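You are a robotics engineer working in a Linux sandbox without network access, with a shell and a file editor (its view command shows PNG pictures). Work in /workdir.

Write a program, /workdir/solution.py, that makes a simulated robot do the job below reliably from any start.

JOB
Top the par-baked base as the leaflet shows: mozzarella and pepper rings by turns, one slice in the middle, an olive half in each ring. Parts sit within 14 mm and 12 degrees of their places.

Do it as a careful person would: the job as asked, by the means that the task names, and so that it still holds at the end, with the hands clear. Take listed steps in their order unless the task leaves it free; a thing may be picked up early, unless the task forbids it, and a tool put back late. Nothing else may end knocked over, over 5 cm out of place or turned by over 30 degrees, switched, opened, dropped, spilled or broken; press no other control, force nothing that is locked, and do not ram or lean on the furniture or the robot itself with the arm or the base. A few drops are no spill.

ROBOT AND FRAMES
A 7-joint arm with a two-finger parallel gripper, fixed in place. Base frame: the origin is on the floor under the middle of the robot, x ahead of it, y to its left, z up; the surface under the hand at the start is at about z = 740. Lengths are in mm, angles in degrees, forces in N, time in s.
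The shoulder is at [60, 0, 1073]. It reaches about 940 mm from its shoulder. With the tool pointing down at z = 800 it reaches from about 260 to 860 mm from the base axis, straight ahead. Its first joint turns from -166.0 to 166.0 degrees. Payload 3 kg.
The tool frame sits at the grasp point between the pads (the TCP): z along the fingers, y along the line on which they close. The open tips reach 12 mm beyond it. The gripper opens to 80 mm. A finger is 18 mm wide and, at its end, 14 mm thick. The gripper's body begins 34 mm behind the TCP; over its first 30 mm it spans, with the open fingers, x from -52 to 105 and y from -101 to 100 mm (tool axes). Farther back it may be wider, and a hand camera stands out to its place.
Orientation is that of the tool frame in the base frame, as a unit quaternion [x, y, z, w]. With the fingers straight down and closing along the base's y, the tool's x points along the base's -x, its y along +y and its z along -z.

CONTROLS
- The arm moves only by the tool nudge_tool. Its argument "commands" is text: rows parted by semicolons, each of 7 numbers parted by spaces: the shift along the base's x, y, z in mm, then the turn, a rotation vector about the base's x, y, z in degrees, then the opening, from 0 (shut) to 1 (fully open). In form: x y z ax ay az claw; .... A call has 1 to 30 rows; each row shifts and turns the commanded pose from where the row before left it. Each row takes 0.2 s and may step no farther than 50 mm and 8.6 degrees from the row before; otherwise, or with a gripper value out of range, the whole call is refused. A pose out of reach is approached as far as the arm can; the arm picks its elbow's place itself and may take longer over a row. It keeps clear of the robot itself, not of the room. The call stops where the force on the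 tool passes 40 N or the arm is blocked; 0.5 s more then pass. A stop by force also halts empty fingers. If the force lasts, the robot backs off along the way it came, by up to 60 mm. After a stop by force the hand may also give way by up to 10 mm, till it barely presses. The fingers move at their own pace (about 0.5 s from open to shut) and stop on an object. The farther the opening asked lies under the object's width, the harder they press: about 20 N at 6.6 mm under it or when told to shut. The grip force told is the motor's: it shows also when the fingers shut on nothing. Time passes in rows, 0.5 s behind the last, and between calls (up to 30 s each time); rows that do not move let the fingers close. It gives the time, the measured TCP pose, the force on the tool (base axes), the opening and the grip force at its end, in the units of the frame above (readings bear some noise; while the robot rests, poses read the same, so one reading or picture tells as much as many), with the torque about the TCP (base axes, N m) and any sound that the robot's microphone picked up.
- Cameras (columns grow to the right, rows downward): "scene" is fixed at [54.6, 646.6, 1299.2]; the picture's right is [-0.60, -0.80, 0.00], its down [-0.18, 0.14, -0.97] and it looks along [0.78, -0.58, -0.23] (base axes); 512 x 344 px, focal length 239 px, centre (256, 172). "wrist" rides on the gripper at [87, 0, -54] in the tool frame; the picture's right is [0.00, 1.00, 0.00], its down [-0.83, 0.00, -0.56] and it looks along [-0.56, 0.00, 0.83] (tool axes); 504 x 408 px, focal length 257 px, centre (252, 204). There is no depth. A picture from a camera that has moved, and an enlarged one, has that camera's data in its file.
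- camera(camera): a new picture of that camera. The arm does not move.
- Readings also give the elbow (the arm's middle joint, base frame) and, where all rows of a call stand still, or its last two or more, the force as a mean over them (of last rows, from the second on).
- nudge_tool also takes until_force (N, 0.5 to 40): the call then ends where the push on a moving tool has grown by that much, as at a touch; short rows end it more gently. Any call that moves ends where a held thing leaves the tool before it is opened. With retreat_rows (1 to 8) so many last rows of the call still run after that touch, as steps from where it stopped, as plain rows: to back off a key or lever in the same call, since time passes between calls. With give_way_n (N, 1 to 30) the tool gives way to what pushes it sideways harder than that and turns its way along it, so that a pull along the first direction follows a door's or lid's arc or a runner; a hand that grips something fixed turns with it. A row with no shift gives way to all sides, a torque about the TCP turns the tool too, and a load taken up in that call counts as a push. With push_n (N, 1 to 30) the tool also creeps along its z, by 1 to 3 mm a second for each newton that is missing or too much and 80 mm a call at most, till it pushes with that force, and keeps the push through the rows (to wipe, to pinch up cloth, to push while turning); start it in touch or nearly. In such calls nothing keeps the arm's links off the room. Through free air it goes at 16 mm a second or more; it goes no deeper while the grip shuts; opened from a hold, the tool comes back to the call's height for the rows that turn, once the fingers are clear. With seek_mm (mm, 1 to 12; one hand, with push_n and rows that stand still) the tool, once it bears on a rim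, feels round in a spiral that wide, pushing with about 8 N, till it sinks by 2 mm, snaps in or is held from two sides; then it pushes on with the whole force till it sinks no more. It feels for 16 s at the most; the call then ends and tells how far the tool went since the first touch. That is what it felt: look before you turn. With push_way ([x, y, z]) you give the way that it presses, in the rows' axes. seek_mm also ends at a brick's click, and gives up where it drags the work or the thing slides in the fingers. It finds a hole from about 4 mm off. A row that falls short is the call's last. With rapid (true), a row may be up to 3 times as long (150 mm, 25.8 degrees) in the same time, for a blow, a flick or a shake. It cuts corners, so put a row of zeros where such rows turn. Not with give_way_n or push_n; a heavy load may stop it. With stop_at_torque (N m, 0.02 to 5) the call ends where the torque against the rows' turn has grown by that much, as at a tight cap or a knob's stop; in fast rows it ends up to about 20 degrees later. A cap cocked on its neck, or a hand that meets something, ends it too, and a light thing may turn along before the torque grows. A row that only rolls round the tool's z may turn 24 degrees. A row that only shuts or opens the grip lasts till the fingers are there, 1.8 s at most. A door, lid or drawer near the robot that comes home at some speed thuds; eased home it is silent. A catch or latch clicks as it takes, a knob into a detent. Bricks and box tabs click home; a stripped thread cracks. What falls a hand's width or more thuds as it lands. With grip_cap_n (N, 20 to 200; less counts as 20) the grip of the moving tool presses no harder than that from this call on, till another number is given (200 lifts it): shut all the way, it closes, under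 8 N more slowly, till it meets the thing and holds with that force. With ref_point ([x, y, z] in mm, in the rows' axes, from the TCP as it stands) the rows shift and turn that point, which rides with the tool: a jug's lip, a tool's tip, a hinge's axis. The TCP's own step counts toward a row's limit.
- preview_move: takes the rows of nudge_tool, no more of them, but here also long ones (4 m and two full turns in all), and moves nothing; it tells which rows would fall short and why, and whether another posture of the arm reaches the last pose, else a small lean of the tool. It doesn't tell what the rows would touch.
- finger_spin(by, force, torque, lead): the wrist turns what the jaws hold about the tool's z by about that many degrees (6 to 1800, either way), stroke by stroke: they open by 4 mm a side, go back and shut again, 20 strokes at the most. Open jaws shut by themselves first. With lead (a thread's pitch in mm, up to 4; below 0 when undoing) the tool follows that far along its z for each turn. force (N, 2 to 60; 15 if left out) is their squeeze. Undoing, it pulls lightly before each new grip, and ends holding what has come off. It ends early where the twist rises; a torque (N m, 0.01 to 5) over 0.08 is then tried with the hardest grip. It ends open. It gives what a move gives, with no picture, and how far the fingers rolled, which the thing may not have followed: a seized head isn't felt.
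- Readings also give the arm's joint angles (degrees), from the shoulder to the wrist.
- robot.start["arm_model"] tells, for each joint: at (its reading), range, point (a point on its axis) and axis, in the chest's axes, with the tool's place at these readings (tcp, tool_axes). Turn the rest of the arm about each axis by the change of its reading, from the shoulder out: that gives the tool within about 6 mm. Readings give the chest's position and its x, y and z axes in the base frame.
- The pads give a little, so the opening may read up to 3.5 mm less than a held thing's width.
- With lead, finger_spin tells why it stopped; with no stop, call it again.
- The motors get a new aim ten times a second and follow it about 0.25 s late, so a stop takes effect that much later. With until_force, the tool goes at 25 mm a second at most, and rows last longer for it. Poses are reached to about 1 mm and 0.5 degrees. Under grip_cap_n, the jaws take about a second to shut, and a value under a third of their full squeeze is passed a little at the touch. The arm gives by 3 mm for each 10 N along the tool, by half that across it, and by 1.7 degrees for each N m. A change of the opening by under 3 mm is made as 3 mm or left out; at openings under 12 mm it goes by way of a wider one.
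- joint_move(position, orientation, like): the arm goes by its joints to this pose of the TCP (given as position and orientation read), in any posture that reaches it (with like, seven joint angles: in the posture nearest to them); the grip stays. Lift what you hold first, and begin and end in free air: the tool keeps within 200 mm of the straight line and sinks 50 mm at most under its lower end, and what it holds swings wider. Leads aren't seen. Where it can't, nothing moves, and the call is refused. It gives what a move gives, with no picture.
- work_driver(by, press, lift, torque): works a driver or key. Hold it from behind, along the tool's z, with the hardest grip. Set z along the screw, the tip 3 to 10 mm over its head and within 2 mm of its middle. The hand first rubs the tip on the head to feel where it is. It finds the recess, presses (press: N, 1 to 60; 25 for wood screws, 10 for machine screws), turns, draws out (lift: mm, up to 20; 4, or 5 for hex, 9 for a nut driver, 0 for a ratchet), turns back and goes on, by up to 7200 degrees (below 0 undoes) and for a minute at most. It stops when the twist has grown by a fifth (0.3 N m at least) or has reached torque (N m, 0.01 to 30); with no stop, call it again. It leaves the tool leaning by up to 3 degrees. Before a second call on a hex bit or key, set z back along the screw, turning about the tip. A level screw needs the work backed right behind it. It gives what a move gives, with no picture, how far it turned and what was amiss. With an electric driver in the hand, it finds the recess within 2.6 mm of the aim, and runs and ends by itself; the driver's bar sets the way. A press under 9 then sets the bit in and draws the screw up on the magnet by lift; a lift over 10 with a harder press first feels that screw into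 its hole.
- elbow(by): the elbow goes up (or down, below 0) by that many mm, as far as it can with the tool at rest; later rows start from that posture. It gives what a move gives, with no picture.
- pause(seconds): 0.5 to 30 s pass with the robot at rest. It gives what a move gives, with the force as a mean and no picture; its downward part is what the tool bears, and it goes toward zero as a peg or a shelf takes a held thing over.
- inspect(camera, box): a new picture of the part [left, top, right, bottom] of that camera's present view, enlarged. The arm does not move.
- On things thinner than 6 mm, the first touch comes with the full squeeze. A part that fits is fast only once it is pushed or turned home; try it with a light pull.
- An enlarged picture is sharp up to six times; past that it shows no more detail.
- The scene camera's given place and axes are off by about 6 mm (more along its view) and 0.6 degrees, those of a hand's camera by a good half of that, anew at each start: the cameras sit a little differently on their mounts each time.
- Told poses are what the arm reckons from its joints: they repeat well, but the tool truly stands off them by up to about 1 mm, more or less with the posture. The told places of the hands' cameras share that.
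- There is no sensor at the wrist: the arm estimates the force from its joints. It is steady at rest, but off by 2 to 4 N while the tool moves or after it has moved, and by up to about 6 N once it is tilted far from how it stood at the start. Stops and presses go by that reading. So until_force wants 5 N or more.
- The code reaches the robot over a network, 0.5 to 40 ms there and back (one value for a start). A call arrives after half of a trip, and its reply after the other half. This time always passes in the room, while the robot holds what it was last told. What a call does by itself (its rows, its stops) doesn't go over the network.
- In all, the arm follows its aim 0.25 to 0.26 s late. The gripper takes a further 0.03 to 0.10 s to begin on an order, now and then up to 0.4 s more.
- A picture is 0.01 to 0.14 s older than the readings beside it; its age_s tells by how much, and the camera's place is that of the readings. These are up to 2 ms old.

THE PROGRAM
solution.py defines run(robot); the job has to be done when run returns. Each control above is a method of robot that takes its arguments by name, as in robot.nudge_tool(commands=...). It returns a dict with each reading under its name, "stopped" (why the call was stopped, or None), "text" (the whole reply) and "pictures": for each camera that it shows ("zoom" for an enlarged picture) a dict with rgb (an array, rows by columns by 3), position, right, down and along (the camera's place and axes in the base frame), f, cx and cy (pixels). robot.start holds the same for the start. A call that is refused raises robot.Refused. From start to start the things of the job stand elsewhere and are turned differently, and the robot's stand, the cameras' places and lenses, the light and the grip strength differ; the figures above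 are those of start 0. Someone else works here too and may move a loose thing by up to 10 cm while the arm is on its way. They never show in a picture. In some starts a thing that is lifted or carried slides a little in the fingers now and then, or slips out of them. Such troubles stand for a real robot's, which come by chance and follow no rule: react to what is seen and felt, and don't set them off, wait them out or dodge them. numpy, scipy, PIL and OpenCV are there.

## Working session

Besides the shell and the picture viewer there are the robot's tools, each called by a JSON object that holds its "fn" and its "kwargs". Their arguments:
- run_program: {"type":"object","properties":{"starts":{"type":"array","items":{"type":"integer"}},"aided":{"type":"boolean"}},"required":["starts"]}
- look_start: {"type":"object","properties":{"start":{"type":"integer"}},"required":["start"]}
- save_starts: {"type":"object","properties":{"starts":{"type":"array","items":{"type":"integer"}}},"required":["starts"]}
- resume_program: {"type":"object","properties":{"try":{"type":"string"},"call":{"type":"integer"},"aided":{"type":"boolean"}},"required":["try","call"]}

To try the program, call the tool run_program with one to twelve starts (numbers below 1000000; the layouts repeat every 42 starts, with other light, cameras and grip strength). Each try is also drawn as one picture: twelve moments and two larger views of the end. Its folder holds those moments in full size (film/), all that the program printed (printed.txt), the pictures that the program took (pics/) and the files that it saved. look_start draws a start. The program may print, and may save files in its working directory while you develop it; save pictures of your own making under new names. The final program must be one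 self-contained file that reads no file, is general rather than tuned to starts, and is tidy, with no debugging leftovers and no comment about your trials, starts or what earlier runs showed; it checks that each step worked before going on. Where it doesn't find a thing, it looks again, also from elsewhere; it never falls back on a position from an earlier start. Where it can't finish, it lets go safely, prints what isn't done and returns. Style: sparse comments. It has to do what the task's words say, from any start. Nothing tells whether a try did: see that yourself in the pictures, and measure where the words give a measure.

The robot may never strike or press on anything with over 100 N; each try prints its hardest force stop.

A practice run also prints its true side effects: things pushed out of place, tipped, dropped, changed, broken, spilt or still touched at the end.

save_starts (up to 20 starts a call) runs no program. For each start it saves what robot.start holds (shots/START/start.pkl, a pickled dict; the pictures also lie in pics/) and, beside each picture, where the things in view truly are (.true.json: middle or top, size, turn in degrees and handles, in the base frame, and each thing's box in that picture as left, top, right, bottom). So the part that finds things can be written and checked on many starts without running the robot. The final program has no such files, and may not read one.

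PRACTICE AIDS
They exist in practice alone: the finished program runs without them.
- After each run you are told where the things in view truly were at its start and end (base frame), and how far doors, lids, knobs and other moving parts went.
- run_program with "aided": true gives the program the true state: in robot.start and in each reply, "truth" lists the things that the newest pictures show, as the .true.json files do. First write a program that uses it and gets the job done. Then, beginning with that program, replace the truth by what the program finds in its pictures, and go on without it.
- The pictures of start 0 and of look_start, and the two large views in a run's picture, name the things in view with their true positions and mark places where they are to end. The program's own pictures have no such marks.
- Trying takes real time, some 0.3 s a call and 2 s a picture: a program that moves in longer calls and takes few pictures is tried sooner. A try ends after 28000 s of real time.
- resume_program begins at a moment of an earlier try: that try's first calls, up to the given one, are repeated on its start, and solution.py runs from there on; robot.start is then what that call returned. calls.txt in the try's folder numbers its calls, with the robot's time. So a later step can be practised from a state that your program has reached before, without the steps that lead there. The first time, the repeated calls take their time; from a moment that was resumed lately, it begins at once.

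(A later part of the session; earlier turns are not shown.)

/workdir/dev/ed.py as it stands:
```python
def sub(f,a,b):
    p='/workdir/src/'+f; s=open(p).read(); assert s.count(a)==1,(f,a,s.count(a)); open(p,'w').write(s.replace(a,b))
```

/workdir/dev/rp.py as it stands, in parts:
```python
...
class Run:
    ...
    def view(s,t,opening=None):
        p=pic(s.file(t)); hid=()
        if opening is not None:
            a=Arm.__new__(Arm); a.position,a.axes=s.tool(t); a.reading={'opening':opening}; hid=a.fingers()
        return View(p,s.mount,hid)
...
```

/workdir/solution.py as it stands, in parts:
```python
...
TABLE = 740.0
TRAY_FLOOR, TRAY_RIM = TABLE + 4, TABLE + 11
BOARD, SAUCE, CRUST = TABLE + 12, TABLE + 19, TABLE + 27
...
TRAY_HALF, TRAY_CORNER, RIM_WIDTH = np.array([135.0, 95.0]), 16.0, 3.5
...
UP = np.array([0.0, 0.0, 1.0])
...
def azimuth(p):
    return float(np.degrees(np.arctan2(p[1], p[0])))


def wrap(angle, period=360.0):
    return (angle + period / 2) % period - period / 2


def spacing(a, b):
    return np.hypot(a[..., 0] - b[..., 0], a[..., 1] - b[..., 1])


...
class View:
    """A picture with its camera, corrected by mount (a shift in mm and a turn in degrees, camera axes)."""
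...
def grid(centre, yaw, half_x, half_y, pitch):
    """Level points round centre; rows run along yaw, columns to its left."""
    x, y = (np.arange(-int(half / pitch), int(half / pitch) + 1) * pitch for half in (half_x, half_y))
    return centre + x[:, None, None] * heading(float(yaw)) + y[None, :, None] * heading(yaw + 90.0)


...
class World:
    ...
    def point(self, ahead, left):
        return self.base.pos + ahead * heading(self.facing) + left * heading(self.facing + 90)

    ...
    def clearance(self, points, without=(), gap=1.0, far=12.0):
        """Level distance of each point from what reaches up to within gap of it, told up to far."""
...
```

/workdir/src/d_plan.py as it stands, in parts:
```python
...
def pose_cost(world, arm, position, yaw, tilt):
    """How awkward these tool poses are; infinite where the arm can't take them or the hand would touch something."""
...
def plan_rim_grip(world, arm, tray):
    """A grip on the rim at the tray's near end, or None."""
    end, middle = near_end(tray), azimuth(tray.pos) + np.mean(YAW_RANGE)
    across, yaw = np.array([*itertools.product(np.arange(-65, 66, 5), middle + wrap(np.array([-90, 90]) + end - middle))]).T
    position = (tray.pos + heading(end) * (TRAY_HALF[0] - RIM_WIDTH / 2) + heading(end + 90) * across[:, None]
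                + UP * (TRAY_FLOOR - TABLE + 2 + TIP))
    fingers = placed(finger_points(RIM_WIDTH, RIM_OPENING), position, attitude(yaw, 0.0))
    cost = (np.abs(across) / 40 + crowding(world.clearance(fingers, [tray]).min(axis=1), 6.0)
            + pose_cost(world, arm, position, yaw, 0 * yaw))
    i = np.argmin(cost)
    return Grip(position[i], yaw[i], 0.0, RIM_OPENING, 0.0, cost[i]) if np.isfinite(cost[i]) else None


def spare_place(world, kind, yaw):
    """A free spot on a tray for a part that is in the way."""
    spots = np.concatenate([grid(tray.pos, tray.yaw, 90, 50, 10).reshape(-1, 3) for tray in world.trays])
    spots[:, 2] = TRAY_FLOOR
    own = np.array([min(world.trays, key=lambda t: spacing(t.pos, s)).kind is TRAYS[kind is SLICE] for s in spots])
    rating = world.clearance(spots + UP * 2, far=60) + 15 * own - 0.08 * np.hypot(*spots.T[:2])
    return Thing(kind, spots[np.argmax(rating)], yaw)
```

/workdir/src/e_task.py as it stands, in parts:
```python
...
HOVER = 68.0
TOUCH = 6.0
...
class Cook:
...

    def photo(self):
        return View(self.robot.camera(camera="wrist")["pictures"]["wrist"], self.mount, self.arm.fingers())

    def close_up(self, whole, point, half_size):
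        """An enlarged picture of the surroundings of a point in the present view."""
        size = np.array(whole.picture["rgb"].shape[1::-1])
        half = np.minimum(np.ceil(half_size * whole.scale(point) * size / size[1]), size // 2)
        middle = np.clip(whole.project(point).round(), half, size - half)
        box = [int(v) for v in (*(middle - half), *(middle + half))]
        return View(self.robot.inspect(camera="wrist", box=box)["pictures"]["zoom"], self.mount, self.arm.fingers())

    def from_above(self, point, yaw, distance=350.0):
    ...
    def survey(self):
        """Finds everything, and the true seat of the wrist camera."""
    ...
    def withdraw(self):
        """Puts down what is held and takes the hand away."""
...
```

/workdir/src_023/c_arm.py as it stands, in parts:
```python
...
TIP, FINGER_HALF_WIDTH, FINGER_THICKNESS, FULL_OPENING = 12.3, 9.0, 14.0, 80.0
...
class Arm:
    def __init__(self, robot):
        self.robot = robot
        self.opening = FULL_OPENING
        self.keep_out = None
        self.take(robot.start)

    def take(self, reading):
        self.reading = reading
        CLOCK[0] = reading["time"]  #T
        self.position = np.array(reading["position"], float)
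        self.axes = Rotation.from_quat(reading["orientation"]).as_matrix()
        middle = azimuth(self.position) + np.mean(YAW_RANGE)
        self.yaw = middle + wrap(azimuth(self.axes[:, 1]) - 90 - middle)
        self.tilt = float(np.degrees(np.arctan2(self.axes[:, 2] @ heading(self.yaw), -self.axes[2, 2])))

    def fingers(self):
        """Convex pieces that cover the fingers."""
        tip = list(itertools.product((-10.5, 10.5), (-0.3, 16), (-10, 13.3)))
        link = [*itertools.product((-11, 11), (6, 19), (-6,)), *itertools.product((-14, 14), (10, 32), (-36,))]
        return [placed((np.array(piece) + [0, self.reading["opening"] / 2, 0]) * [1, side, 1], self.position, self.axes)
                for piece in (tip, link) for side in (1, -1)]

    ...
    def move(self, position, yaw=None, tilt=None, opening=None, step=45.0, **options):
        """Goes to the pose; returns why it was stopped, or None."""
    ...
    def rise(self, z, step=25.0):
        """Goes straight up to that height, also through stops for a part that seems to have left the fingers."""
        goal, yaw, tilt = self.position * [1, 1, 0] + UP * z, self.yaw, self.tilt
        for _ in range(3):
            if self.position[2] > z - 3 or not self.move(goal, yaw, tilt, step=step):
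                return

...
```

```bash
cd /workdir; cat src/a_vision.py src/b_world.py
```

```text
"""Tops a pizza base as its leaflet shows: slices, then pepper rings, then an olive half in each ring.

Lengths are in mm and angles in degrees, in the robot's base frame unless noted.
"""
import itertools
from dataclasses import dataclass, field, replace

import cv2
import numpy as np
from scipy.ndimage import gaussian_filter1d, map_coordinates
from scipy.optimize import least_squares
from scipy.spatial.transform import Rotation

TABLE = 740.0
TRAY_FLOOR, TRAY_RIM = TABLE + 4, TABLE + 11
BOARD, SAUCE, CRUST = TABLE + 12, TABLE + 19, TABLE + 27
BOARD_RADIUS, BASE_RADIUS, SAUCE_RADIUS = 142.0, 130.0, 112.0
TRAY_HALF, TRAY_CORNER, RIM_WIDTH = np.array([135.0, 95.0]), 16.0, 3.5
LEAFLET_HALF_WIDTH, LEAFLET_LEAN = 255.0, 0.58
PATTERN_RADIUS = 76.0
UP = np.array([0.0, 0.0, 1.0])


def heading(angle):
    angle = np.radians(angle)
    return np.stack([np.cos(angle), np.sin(angle), 0 * angle], -1)


def azimuth(p):
    return float(np.degrees(np.arctan2(p[1], p[0])))


def wrap(angle, period=360.0):
    return (angle + period / 2) % period - period / 2


def spacing(a, b):
    return np.hypot(a[..., 0] - b[..., 0], a[..., 1] - b[..., 1])


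def turn(yaw):
    return np.stack([heading(yaw), heading(yaw + 90.0), UP], -1)


def lathe(a, b, profile, count=48):
    ring = heading(np.arange(count) * 360.0 / count) * [a, b, 0]
    return np.concatenate([ring * scale + UP * z for scale, z in profile])


def ring_radius(angle):
    """Outer radius of a pepper ring, a rounded square with a corner at angle 0."""
    side = np.abs(heading(angle + 45.0)[..., :2])
    return 22.7 / np.sum(side ** 3.3, -1) ** (1 / 3.3)


def ring_hull():
    angles = np.arange(48) * 7.5
    rim = heading(angles) * ring_radius(angles)[:, None]
    return np.concatenate([rim * scale + UP * z for scale, z in ((0.965, 2.2), (0.99, 7.4))])


def tray_hull():
    arcs = heading(np.arange(36) * 10.0 + 5)
    return arcs * TRAY_CORNER + np.sign(arcs) * [*(TRAY_HALF - TRAY_CORNER), 0] + UP * (TRAY_RIM - TABLE - 1)


def greenness(r, g, b):
    return (2 * g - r - b) / (r + g + b + 30)


def darkness(r, g, b):
    return -np.log(np.maximum(r, g) + 12)


def greyness(r, g, b):
    return np.log((b + 8) / (r + 8))


def paleness(r, g, b):
    return np.log(b + 12) + 1.5 * greyness(r, g, b)


def blackness(r, g, b):
    high = np.maximum(r, g)
    return darkness(r, g, b) - 1.2 * (high - np.minimum(np.minimum(r, g), b)) / (high + 20)


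def redness(r, g, b):
    return (r - g - 0.5 * np.maximum(g - b, 0)) / (r + 20)


@dataclass(frozen=True, eq=False)
class Kind:
    """A sort of thing: its hull as it shows, a colour score that is higher inside it, and its symmetry."""
    name: str
    radius: float
    height: float
    hull: np.ndarray
    score: object
    contrast: float
    period: float = 0.0


DOME = [(1, 0)] + [(abs(np.cos(a)) ** 1.15, 3.5 + 6.7 * np.sin(a)) for a in np.radians(np.arange(0, 91, 10))]
SLICE = Kind("mozzarella slice", 23, 10, lathe(23.1, 23.1, [(1, 1.6), (1, 8)]), paleness, 0.11)
RING = Kind("pepper ring", 26, 9, ring_hull(), greenness, 0.08, 90.0)
OLIVE = Kind("olive half", 11.5, 10, lathe(10.95, 8.35, DOME), blackness, 0.2, 180.0)
TRAYS = (Kind("white tray", 135, 11, tray_hull(), greyness, 0.06, 180.0),
         Kind("black tray", 135, 11, tray_hull(), darkness, 0.14, 180.0))
BASE = Kind("base", SAUCE_RADIUS, 0, lathe(SAUCE_RADIUS, SAUCE_RADIUS, [(1, 1.5)], 96), redness, 0.1)
TOPPINGS = (SLICE, RING, OLIVE)


@dataclass(eq=False)
class Thing:
    """A thing whose underside's middle is at pos and rises by slope (mm per mm along x and y)."""
    kind: Kind
    pos: np.ndarray
    yaw: float = 0.0
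    slope: np.ndarray = field(default_factory=lambda: np.zeros(3))
    seen: float = 0.0
    match: float = 0.0
    swell: float = 0.0
    doubt: float = np.inf

    def axes(self):
        return Rotation.from_rotvec(np.cross(self.slope, UP)).as_matrix() @ turn(self.yaw)

    def local(self, points):
        return (points - self.pos) @ turn(self.yaw)


class View:
    """A picture with its camera, corrected by mount (a shift in mm and a turn in degrees, camera axes)."""

    def __init__(self, picture, mount=np.zeros(6), hidden_by=()):
        self.picture, self.hidden_by = picture, hidden_by
        told = np.array([picture["right"], picture["down"], picture["along"]], float).T
        self.origin = np.array(picture["position"], float) + told @ mount[:3]
        self.axes = told @ Rotation.from_rotvec(mount[3:], degrees=True).as_matrix()
        self.f = float(picture["f"])
        self.centre = np.array([picture["cx"], picture["cy"]], float) - 0.5
        self.scores = {}

    def project(self, points):
        d = (points - self.origin) @ self.axes
        return self.centre + self.f * d[..., :2] / np.maximum(d[..., 2:], 1.0)

    def scale(self, point):
        return self.f / max((point - self.origin) @ self.axes[:, 2], 1.0)

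    def at_height(self, point, z):
        ray = point - self.origin
        return self.origin + ray * (z - self.origin[2]) / ray[2]

    def image(self, score):
        if score not in self.scores:
            rgb = cv2.GaussianBlur(np.asarray(self.picture["rgb"], np.float32), (0, 0), 0.6)
            image = score(*cv2.split(rgb)).astype(np.float32)
            for solid in self.hidden_by:
                cv2.fillConvexPoly(image, cv2.convexHull(self.project(solid).round().astype(np.int32)), np.nan)
            self.scores[score] = image
        return self.scores[score]

    def sample(self, score, pixels):
        """The score at these pixels; NaN outside the picture and behind the fingers."""
        return map_coordinates(self.image(score), [pixels[..., 1], pixels[..., 0]], order=1, cval=np.nan)

    def read(self, score, points):
        return self.sample(score, self.project(points))


def outline(view, thing, count):
    """Evenly spaced points on the thing's silhouette, and their outward normals in the picture."""
    points = thing.pos + thing.kind.hull @ thing.axes().T
    level = view.origin + (points - view.origin) * (
        (thing.pos[2] - view.origin[2]) / (points[:, 2:] - view.origin[2]))
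    order = cv2.convexHull(level[:, :2].astype(np.float32), returnPoints=False)[:, 0]
    order = np.append(order, order[0])
    length = np.append(0, np.cumsum(spacing(level[order[1:]], level[order[:-1]])))

    def along(values, shift=0.0):
        at = (np.arange(count) + shift) * length[-1] / count % length[-1]
        return np.stack([np.interp(at, length, column) for column in values[order].T], -1)

    tangent = view.project(along(level, 0.5)) - view.project(along(level, -0.5))
    normal = tangent[:, ::-1] * [1, -1] / np.maximum(np.linalg.norm(tangent, axis=1, keepdims=True), 1e-6)
    if np.sum(normal * (view.project(along(level)) - view.project(thing.pos))) < 0:
        normal = -normal
    return along(points), normal


def find_edges(view, score, pixels, normal, reach, width):
    """Offset and height of the strongest falling edge along each normal, and whether the spot is in sight."""
    steps = np.arange(-int(4 * reach / width) - 12, int(4 * reach / width) + 13) * width / 4
    profile = view.sample(score, pixels[:, None] + steps[:, None] * normal[:, None])
    profile = gaussian_filter1d(profile, 2.0, axis=1, truncate=2.0, mode="nearest")
    fall, steps = profile[:, :-8] - profile[:, 8:], steps[4:-4]
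    in_sight = np.isfinite(fall[:, len(steps) // 2])
    fall = np.nan_to_num(fall)
    peak = (fall >= np.roll(fall, 1, 1)) & (fall >= np.roll(fall, -1, 1)) & (np.abs(steps) <= reach + width / 2)
    best = np.argmax(fall * peak / (1 + 0.5 * (steps / reach) ** 2), axis=1)
    return steps[best], (fall * peak)[np.arange(len(best)), best], in_sight


def fit(view, thing, reaches=(6, 3, 2, 1.5), count=64, slack=0.6, anchor=0.0):
    """Shifts and turns the thing until its silhouette lies on the edges in the picture.

    Edges may be off by slack. The anchor holds it back in the directions that the picture leaves open.
    """
    kind, start = thing.kind, thing
    thing = replace(thing, swell=0.0)
    for reach in reaches:
        points, normal = outline(view, thing, count)
        pixels = view.project(points)

        def gain(motion):
            return np.sum((view.project(points + motion) - pixels) * normal, axis=1)

        columns = [gain(heading(0.0)), gain(heading(90.0)), gain(np.cross(UP, points - thing.pos) / kind.radius)]
        px = np.clip(np.hypot(*columns[:2]), 0.2, None)
        scale = float(np.median(px))
        offset, height, in_sight = find_edges(
            view, kind.score, pixels, normal, max(reach * scale, 1.5), max(1.3, 0.5 * scale))
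        strong = in_sight & (height > kind.contrast)
        rows = np.stack(columns + [np.full(count, scale)], -1) / scale
        miss, limit = offset / scale, slack + 0.5 / scale
        stiffness = np.diag([0.02 + anchor, 0.02 + anchor, 0.002 + anchor if kind.period else 1e6, 1.5])
        moved = np.array([*(thing.pos - start.pos)[:2], np.radians(thing.yaw - start.yaw) * kind.radius, 0])
        step = np.array([0, 0, 0, thing.swell])
        for spread in np.geomspace(max(reach, limit), limit * 0.7, 5):
            weight = strong / (1 + ((miss - rows @ step) / spread) ** 2) ** 2
            step = np.linalg.solve((rows.T * weight) @ rows + stiffness, (rows.T * weight) @ miss - anchor * moved)
        good = strong & (np.abs(miss - rows @ step) < limit)
        thing = replace(thing, pos=thing.pos + [*step[:2], 0], yaw=thing.yaw + np.degrees(step[2] / kind.radius),
                        swell=step[3], seen=in_sight.mean(), match=good.mean())
    return replace(thing, doubt=np.linalg.norm(thing.pos - view.origin) ** 2 / (
        view.origin[2] - thing.pos[2]) / max(thing.match, 0.05) ** 2 / np.sqrt(view.f))


def fit_any_yaw(view, thing):
    turns = np.arange(0, thing.kind.period or 1, 45 if thing.kind is OLIVE else 30)
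    return max((fit(view, replace(thing, yaw=thing.yaw + t)) for t in turns), key=lambda t: t.match)


def grid(centre, yaw, half_x, half_y, pitch):
    """Level points round centre; rows run along yaw, columns to its left."""
    x, y = (np.arange(-int(half / pitch), int(half / pitch) + 1) * pitch for half in (half_x, half_y))
    return centre + x[:, None, None] * heading(float(yaw)) + y[None, :, None] * heading(yaw + 90.0)


def area_mean(image, mask):
    """Mean of the image's known values under the mask at every place, and the share that is known."""
    known, kernel = np.isfinite(image).astype(np.float32), (mask / mask.sum()).astype(np.float32)
    total, share = (cv2.filter2D(a, -1, kernel, borderType=cv2.BORDER_CONSTANT)
                    for a in (np.nan_to_num(image).astype(np.float32), known))
    return total / np.maximum(share, 1e-3), share


def find_base(view):
    """The sauce disc, wherever within reach it is, or None."""
    points = grid(UP * SAUCE, 0.0, 1050, 1050, 5)
    red = np.clip((view.read(redness, points) - 0.2) / 0.15, 0, 1)
    red[(points - view.origin) @ view.axes[:, 2] < 30] = np.nan
    r = np.linalg.norm(grid(np.zeros(3), 0.0, 150, 150, 5), axis=-1)
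    inside, share = area_mean(red, r < SAUCE_RADIUS - 5)
    outside, _ = area_mean(red, (r > SAUCE_RADIUS + 12) & (r < 150))
    rating = (inside - 1.5 * outside) * np.sqrt(np.clip(share, 0, 1)) * (np.hypot(*points.T[:2]).T < 900)
    best = np.unravel_index(np.argmax(rating), rating.shape)
    if rating[best] < 0.35:
        return None
    return fit_base(view, Thing(BASE, points[best]))


def fit_base(view, base):
    return fit(view, base, (25, 10, 6, 5), 96, slack=3.0, anchor=0.05)


def find_leaflet(view, base):
    """The direction in which the leaflet stands behind the base, and a point on its foot, or None."""
    centre, best = base.pos * [1, 1, 0] + UP * (TABLE + 1), (0.015, None, None)
    for yaw in azimuth(base.pos) + np.arange(-35, 35.1, 1.0):
        strip = view.read(greyness, grid(centre + 200 * heading(yaw), yaw, 56, 160, 2))
        rise = np.clip(np.nan_to_num(strip[3:] - strip[:-3]), -0.12, 0.12)
        rise = (rise.mean(axis=1) - 0.3 * rise.std(axis=1)) * np.linspace(1, 0.7, len(rise))
        if rise.max() > best[0]:
            best = (rise.max(), yaw, 147.0 + 2 * np.argmax(rise))
    _, yaw, distance = best
    if yaw is None:
        return None
    across = np.arange(-170, 171, 4.0)
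    for reach in (8, 3):
        points = centre + distance * heading(yaw) + across[:, None] * heading(yaw + 90)
        toward = view.project(points - heading(yaw)) - view.project(points)
        px = np.linalg.norm(toward, axis=1)
        offset, height, _ = find_edges(view, greyness, view.project(points), toward / px[:, None], reach, 1.5)
        line = least_squares(lambda k: (k[0] + k[1] * across / 100 - offset / px) * (height > 0.05),
                             [0.0, 0.0], loss="soft_l1", f_scale=0.5).x
        distance, yaw = distance - line[0], yaw + np.degrees(line[1] / 100)
    return yaw, centre + distance * heading(yaw)


def fit_tray(view, tray, reaches=(10, 7, 5.5), anchor=0.0):
    return fit(view, tray, reaches, 160, slack=1.0, anchor=anchor)


def find_tray(view, centre, yaw):
    """The tray that lies near centre, turned roughly by yaw, or None."""
    x, y, _ = np.abs(grid(np.zeros(3), 0.0, 150, 111, 3)).transpose(2, 0, 1)
    depth = np.maximum(x - TRAY_HALF[0], y - TRAY_HALF[1])
    found = []
    for kind in TRAYS:
        best = (-np.inf,)
        for angle in yaw + np.arange(-40, 41, 4.0):
            points = grid(centre * [1, 1, 0] + UP * TRAY_RIM, angle, 290, 250, 3)
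            score = view.read(kind.score, points)
            score = np.clip(score - np.nanmedian(score), -2 * kind.contrast, 5 * kind.contrast)
            inside, share = area_mean(score, (depth < -1) & (depth > -14))
            rating = (inside - area_mean(score, (depth > 1) & (depth < 12))[0]) * (share > 0.5) * share
            at = np.unravel_index(np.argmax(rating), rating.shape)
            best = max(best, (rating[at], angle, tuple(points[at][:2])))
        found.append(fit_tray(view, Thing(kind, np.array([*best[2], TABLE]), best[1])))
    white, black = found
    tray = black if black.match > 0.7 or black.match > white.match else white
    return tray if tray.match > 0.5 else None


def box_distance(points, tray, corner):
    over = np.abs(tray.local(points)[..., :2]) - TRAY_HALF + corner
    return np.linalg.norm(np.maximum(over, 0), axis=-1) + np.minimum(over.max(axis=-1), 0) - corner


def near_end(tray):
    """The direction along the tray toward the robot."""
    return tray.yaw + 180 * (heading(tray.yaw) @ tray.pos > 0)


def shift(things, motion):
    for thing in things:
        thing.pos = thing.pos + motion


def part_distance(points, part):
    x, y, _ = np.moveaxis(part.local(points), -1, 0)
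    r = np.hypot(x, y)
    if part.kind is RING:
        return np.abs(r - ring_radius(np.degrees(np.arctan2(y, x))) + 2.6) - 2.6
    if part.kind is OLIVE:
        return r - (r + 1e-5) / np.hypot(x / 11.5 + 1e-6, y / 9.0)
    return r - part.kind.radius


def spot_candidates(view, kind, points, pitch):
    """Points of the grid round which the score falls outward as it does at a part of this kind."""
    inner, outer, spread = {SLICE: (14, 30, 1), RING: (21, 35, 7), OLIVE: (5, 17, 5)}[kind]
    image = view.read(kind.score, points).astype(np.float32)
    known = np.isfinite(image)
    size = 2 * int(spread / pitch / 2 + 0.5) + 1
    high = cv2.dilate(np.where(known, image, np.float32(-9)), np.ones((size, size), np.uint8))
    low = np.where(known, image, np.float32(9))
    rating = np.zeros_like(image)
    for way in heading(np.arange(12) * 30.0)[:, :2]:
        fall = (np.roll(high, np.round(way * inner / pitch).astype(int), (0, 1))
                - np.roll(low, np.round(way * outer / pitch).astype(int), (0, 1)))
        rating += np.clip(fall / kind.contrast - 0.5, 0, 2) / 24
    rating = cv2.GaussianBlur(rating, (0, 0), 3 / pitch)
    size = 2 * int(0.7 * kind.radius / pitch) + 1
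    peaks = (rating > 0.42) & (rating >= cv2.dilate(rating, np.ones((size, size), np.uint8)))
    return points[peaks][np.argsort(-rating[peaks])[:16]]


def has_colour(view, part):
    """Whether the part's upper side has the colour of its kind."""
    kind = part.kind
    angles = np.arange(24) * 15.0
    radii = ring_radius(angles) - 2.5 if kind is RING else kind.radius * np.tile([0.2, 0.4, 0.55], 8)
    top = part.pos + (heading(angles) * radii[:, None] + UP * (kind.height - 2)) @ part.axes().T
    red, green = view.read(redness, top), view.read(greenness, top)
    if np.isfinite(red).sum() < 6:
        return False
    if kind is RING:
        return np.nanmedian(green) > 0.1
    if kind is SLICE:
        return np.nanpercentile(red, 75) < 0.22 and np.nanpercentile(green, 75) < 0.1
    return (np.nanmedian(red) < 0.3 and np.nanmedian(green) < 0.1
            and np.nanpercentile(view.read(darkness, top), 75) > np.nanpercentile(view.image(darkness)[::4], 10) + 0.6)


class World:
    """What is known of the base, the leaflet, the trays and the toppings."""

    def __init__(self, base, facing, leaflet):
        self.base, self.facing, self.leaflet = base, facing, leaflet
        self.pattern_yaw = facing
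        self.trays, self.parts = [], []

    def point(self, ahead, left):
        return self.base.pos + ahead * heading(self.facing) + left * heading(self.facing + 90)

    def solids(self, without=()):
        """The height of each solid's top, its middle and radius, and the signed distance from its footprint."""
        base = self.base.pos
        yield BOARD, base, BOARD_RADIUS, lambda p: spacing(p, base) - BOARD_RADIUS
        yield SAUCE, base, BASE_RADIUS, lambda p: spacing(p, base) - BASE_RADIUS
        yield CRUST, base, BASE_RADIUS, lambda p: np.maximum(
            spacing(p, base) - BASE_RADIUS, SAUCE_RADIUS - spacing(p, base))
        for tray in self.trays:
            if tray not in without:
                yield TRAY_FLOOR, tray.pos, 166, lambda p, t=tray: box_distance(p, t, 0)
                yield TRAY_RIM, tray.pos, 166, lambda p, t=tray: np.maximum(
                    box_distance(p, t, 0), -box_distance(p, t, TRAY_CORNER) - RIM_WIDTH)
        for part in self.parts:
            if part not in without:
                top = part.pos[2] + part.kind.height + np.linalg.norm(part.slope) * part.kind.radius * 0.7
                yield top, part.pos, part.kind.radius, lambda p, t=part: part_distance(p, t)

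    def load(self, tray):
        """The tray and the parts on it."""
        return [tray] + [part for part in self.parts if box_distance(part.pos, tray, 0) < 0]

    def heights(self, points, without=()):
        level = np.full(points.shape[:-1], TABLE)
        for top, middle, radius, distance in self.solids(without):
            if spacing(points, middle).min() < radius:
                level = np.where((distance(points) < 0) & (top > level), top, level)
        return level

    def leaflet_distance(self, points):
        d = (points - self.leaflet) @ turn(self.facing)
        return np.maximum(LEAFLET_LEAN * d[..., 2] - d[..., 0], np.abs(d[..., 1]) - LEAFLET_HALF_WIDTH)

    def clearance(self, points, without=(), gap=1.0, far=12.0):
        """Level distance of each point from what reaches up to within gap of it, told up to far."""
        room = np.where(points[..., 2] < TABLE + gap, -far, np.minimum(self.leaflet_distance(points), far))
        for top, middle, radius, distance in self.solids(without):
            near = points[..., 2] < top + gap
            near[near] = spacing(points[near], middle) < radius + far
            room[near] = np.minimum(room[near], distance(points[near]))
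        return room

    def settle(self, view, part, without=()):
        """The part moved along its line of sight to where it would come to rest."""
        kind = part.kind
        disc = grid(np.zeros(3), 0.0, kind.radius, kind.radius, kind.radius / 8).reshape(-1, 3)
        outer = spacing(disc, np.zeros(3)) / kind.radius
        foot = disc[(outer < (0.55 if kind is OLIVE else 0.82)) & (outer > (0.66 if kind is RING else -1))]
        middle = part.pos + UP * kind.height / 2

        def under(z):
            pos = view.at_height(middle, z + kind.height / 2) * [1, 1, 0]
            return pos + UP * z, self.heights(pos + foot, without)

        for z in (TRAY_FLOOR, SAUCE, TABLE, BOARD, SAUCE + SLICE.height):
            pos, level = under(z)
            if np.all(level == z):
                return replace(part, pos=pos, slope=np.zeros(3))
        slopes = grid(np.zeros(3), 0.0, 0.6, 0.6, 0.04).reshape(-1, 3)
        z = part.pos[2]
        for _ in range(4):
            pos, level = under(z)
            rest = np.max(level - 0.85 * slopes @ foot.T, axis=1) + np.linalg.norm(slopes, axis=1)
            best = np.argmin(rest)
            z += 0.7 * (rest[best] - z)
        return replace(part, pos=under(z)[0], slope=slopes[best] * 0.85)

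    def locate(self, view, part, without=()):
        """The part fitted to the picture and resting on what is under it."""
        found = fit(view, part)
        if found.match < 0.8 * found.seen and found.kind.period:
            found = fit_any_yaw(view, found)
        for _ in range(2):
            resting = self.settle(view, found, without)
            if abs(resting.pos[2] - found.pos[2]) < 0.5 and np.allclose(resting.slope, found.slope, atol=0.03):
                break
            found = fit(view, resting)
        return found

    def hidden_by_leaflet(self, view, points):
        rays = view.origin + (points - view.origin) * np.array([0.5, 0.75, 0.9, 1.0])[:, None, None]
        return (self.leaflet_distance(rays) < 4).any(axis=0)

    def update(self, view):
        """Takes in a picture: refines the known parts, forgets those that are gone and adds new ones."""
        for part in list(self.parts):
            self.review(view, part)
        points = grid(self.point(-50, 0), self.facing, 310, 560, 2)
        points[..., 2] = np.where(spacing(points, self.base.pos) < BASE_RADIUS + 5, SAUCE, TRAY_FLOOR) + 5
        in_view = np.isfinite(view.read(redness, points)) & (spacing(points, view.origin) < 1.8 * (
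            view.origin[2] - points[..., 2]))
        if not in_view.any():
            return
        rows, columns = np.nonzero(in_view)
        points = points[rows.min():rows.max() + 1, columns.min():columns.max() + 1]
        for kind in (RING, SLICE, OLIVE):
            spots = spot_candidates(view, kind, points, 2)
            for spot in spots[~self.hidden_by_leaflet(view, spots)]:
                guess = Thing(kind, spot - UP * 5)
                if self.is_known(view, guess):
                    continue
                part = self.locate(view, fit(view, guess, (8, 4)))
                if (part.match > max(0.6, 0.72 * part.seen) and abs(part.swell) < 0.8 + 0.5 / view.scale(part.pos)
                        and has_colour(view, part) and not self.is_known(view, part)):
                    self.parts.append(part)

    def is_known(self, view, found):
        return any(part.kind is found.kind and spacing(view.at_height(found.pos, part.pos[2]), part.pos) < 9
                   for part in self.parts)

    def review(self, view, part):
        above = [p for p in self.parts if p.pos[2] >= part.pos[2] - 0.5]
        drop, away = view.origin[2] - part.pos[2], spacing(view.origin, part.pos)
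        if away > 1.8 * drop or np.isnan(view.read(redness, part.pos + UP * 5 + 5 * np.eye(3))).all():
            return
        found = self.locate(view, part, above)
        moved = spacing(found.pos, part.pos) > 2.5 + 0.01 * np.hypot(drop, away)
        if found.match > 0.55 and has_colour(view, found):
            if moved or found.doubt < 1.3 * part.doubt:
                vars(part).update(vars(found))
        elif found.seen > 0.8 and away < 1.3 * drop and (moved or found.match < 0.3 or not has_colour(view, found)):
            self.parts.remove(part)

    def places(self, kind):
        """Where the leaflet wants the parts of a kind."""
        start = self.pattern_yaw + (45 if kind is SLICE else 0)
        spots = [self.base.pos + PATTERN_RADIUS * heading(start + 90.0 * k) for k in range(4)]
        return [Thing(kind, spot, self.pattern_yaw + 90) for spot in spots + [self.base.pos] * (kind is SLICE)]

    def occupant(self, place, shift, angle):
        """The part that lies flat at a place, within that shift and angle, or None."""
        kind = place.kind
        return next((part for part in self.parts if part.kind is kind and spacing(part.pos, place.pos) < shift
                     and abs(part.pos[2] - SAUCE) < 1 and np.isfinite(part.doubt)
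                     and (not kind.period or abs(wrap(part.yaw - place.yaw, kind.period)) < angle)), None)
```

```bash
cd /workdir; cp -r src src_026; cd dev; cat build.py ed.py; python3 - <<'E'
from ed import sub
sub('c_arm.py', """        self.opening = FULL_OPENING
        self.keep_out = None
""", """        self.opening = FULL_OPENING
        self.keep_out = None
        self.sag = 0.0  # how much lower the tool stands than the arm tells
""")
sub('c_arm.py', """        self.position = np.array(reading["position"], float)
""", """        self.position = np.array(reading["position"], float) - UP * self.sag
""")
sub('e_task.py', """    def photo(self):
        return View(self.robot.camera(camera="wrist")["pictures"]["wrist"], self.mount, self.arm.fingers())
""", """    def view(self, picture):
        position = np.array(picture["position"], float) - UP * self.arm.sag
        return View({**picture, "position": position}, self.mount, self.arm.fingers())

    def photo(self):
        return self.view(self.robot.camera(camera="wrist")["pictures"]["wrist"])
""")
sub('e_task.py', """        return View(self.robot.inspect(camera="wrist", box=box)["pictures"]["zoom"], self.mount, self.arm.fingers())
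""", """        return self.view(self.robot.inspect(camera="wrist", box=box)["pictures"]["zoom"])
""")
sub('d_plan.py', """    across, yaw = np.array([*itertools.product(np.arange(-65, 66, 5), middle + wrap(np.array([-90, 90]) + end - middle))]).T
""", """    yaws = middle + wrap(np.array([-90, 90]) + end - middle)
    across, yaw = np.array([*itertools.product(np.arange(-65, 66, 5), yaws)]).T
""")
sub('d_plan.py', """def spare_place(world, kind, yaw):
    \"\"\"A free spot on a tray for a part that is in the way.\"\"\"
    spots = np.concatenate([grid(tray.pos, tray.yaw, 90, 50, 10).reshape(-1, 3) for tray in world.trays])
    spots[:, 2] = TRAY_FLOOR
""", """def tray_spots(world, margin):
    return np.concatenate([grid(tray.pos + UP * (TRAY_FLOOR - TABLE), tray.yaw, *(TRAY_HALF - margin), 10)
                           for tray in world.trays]).reshape(-1, 3)


def plan_probe(world, arm):
    \"\"\"The tool's position and yaw at which the shut fingers touch a bare spot of a tray's floor, or None.\"\"\"
    spots = tray_spots(world, 25)
    position, yaw = spots + UP * TIP, np.array([azimuth(spot) for spot in spots])
    room = world.clearance(spots + UP * 2, far=35)
    cost = np.where(room > 20, pose_cost(world, arm, position, yaw, 0 * yaw) - 0.5 * room
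                    + 0.01 * spacing(spots, world.base.pos), np.inf)
    best = np.argmin(cost)
    return (position[best], yaw[best]) if np.isfinite(cost[best]) else None


def spare_place(world, kind, yaw):
    \"\"\"A free spot on a tray for a part that is in the way.\"\"\"
    spots = tray_spots(world, 45)
""")
E
python3 build.py dev; cd ..; cat >> solution.py <<'E'


def run(robot):
    cook = Cook(robot)
    cook.survey()
    arm, world = cook.arm, cook.world
    trays = list(world.trays)
    def touch(position, yaw, opening, name):
        arm.rise(CRUST + 35)
        arm.move(position + UP * HOVER, yaw, 0.0, opening)
        arm.move(position + UP * 20, yaw, 0.0, step=25)
        out = []
        for step in (2, 1, 1):
            st = arm.move(position - UP * 8, yaw, 0.0, step=step, until_force=TOUCH)
            out.append((round(arm.position[2] - position[2], 1), arm.reading["contact_force"][2], bool(st)))
            arm.move(arm.position + UP * 3, yaw, 0.0)
        print(name, position.round(), out, [round(a) for a in arm.reading["joint angles"]])
    for tray in trays:
        world.trays = [tray]
        probe = plan_probe(world, arm)
        if probe:
            print("room %.0f" % world.clearance(probe[0][None] - UP * 10, far=60)[0], end=" ")
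            touch(*probe, 0.0, tray.kind.name)
    world.trays = trays
    spot = world.point(-200, 0) * [1, 1, 0] + UP * (TABLE + TIP)
    touch(spot, azimuth(spot), 0.0, "table shut")
    touch(spot, azimuth(spot), 50.0, "table open")
    touch(spot, azimuth(spot) + 120, 50.0, "table open 120")
    cook.withdraw()
E
```

```text
import glob,re,sys
s=''.join(open(f).read() for f in sorted(glob.glob('/workdir/src/[a-z]_*.py')))
open('/workdir/dev/sol.py','w').write(s)
if len(sys.argv)>1:
    if sys.argv[1]=='final': s=''.join(l for l in s.splitlines(True) if not l.rstrip().endswith('#T'))
    open('/workdir/solution.py','w').write(s)
def sub(f,a,b):
    p='/workdir/src/'+f; s=open(p).read(); assert s.count(a)==1,(f,a,s.count(a)); open(p,'w').write(s.replace(a,b))
```

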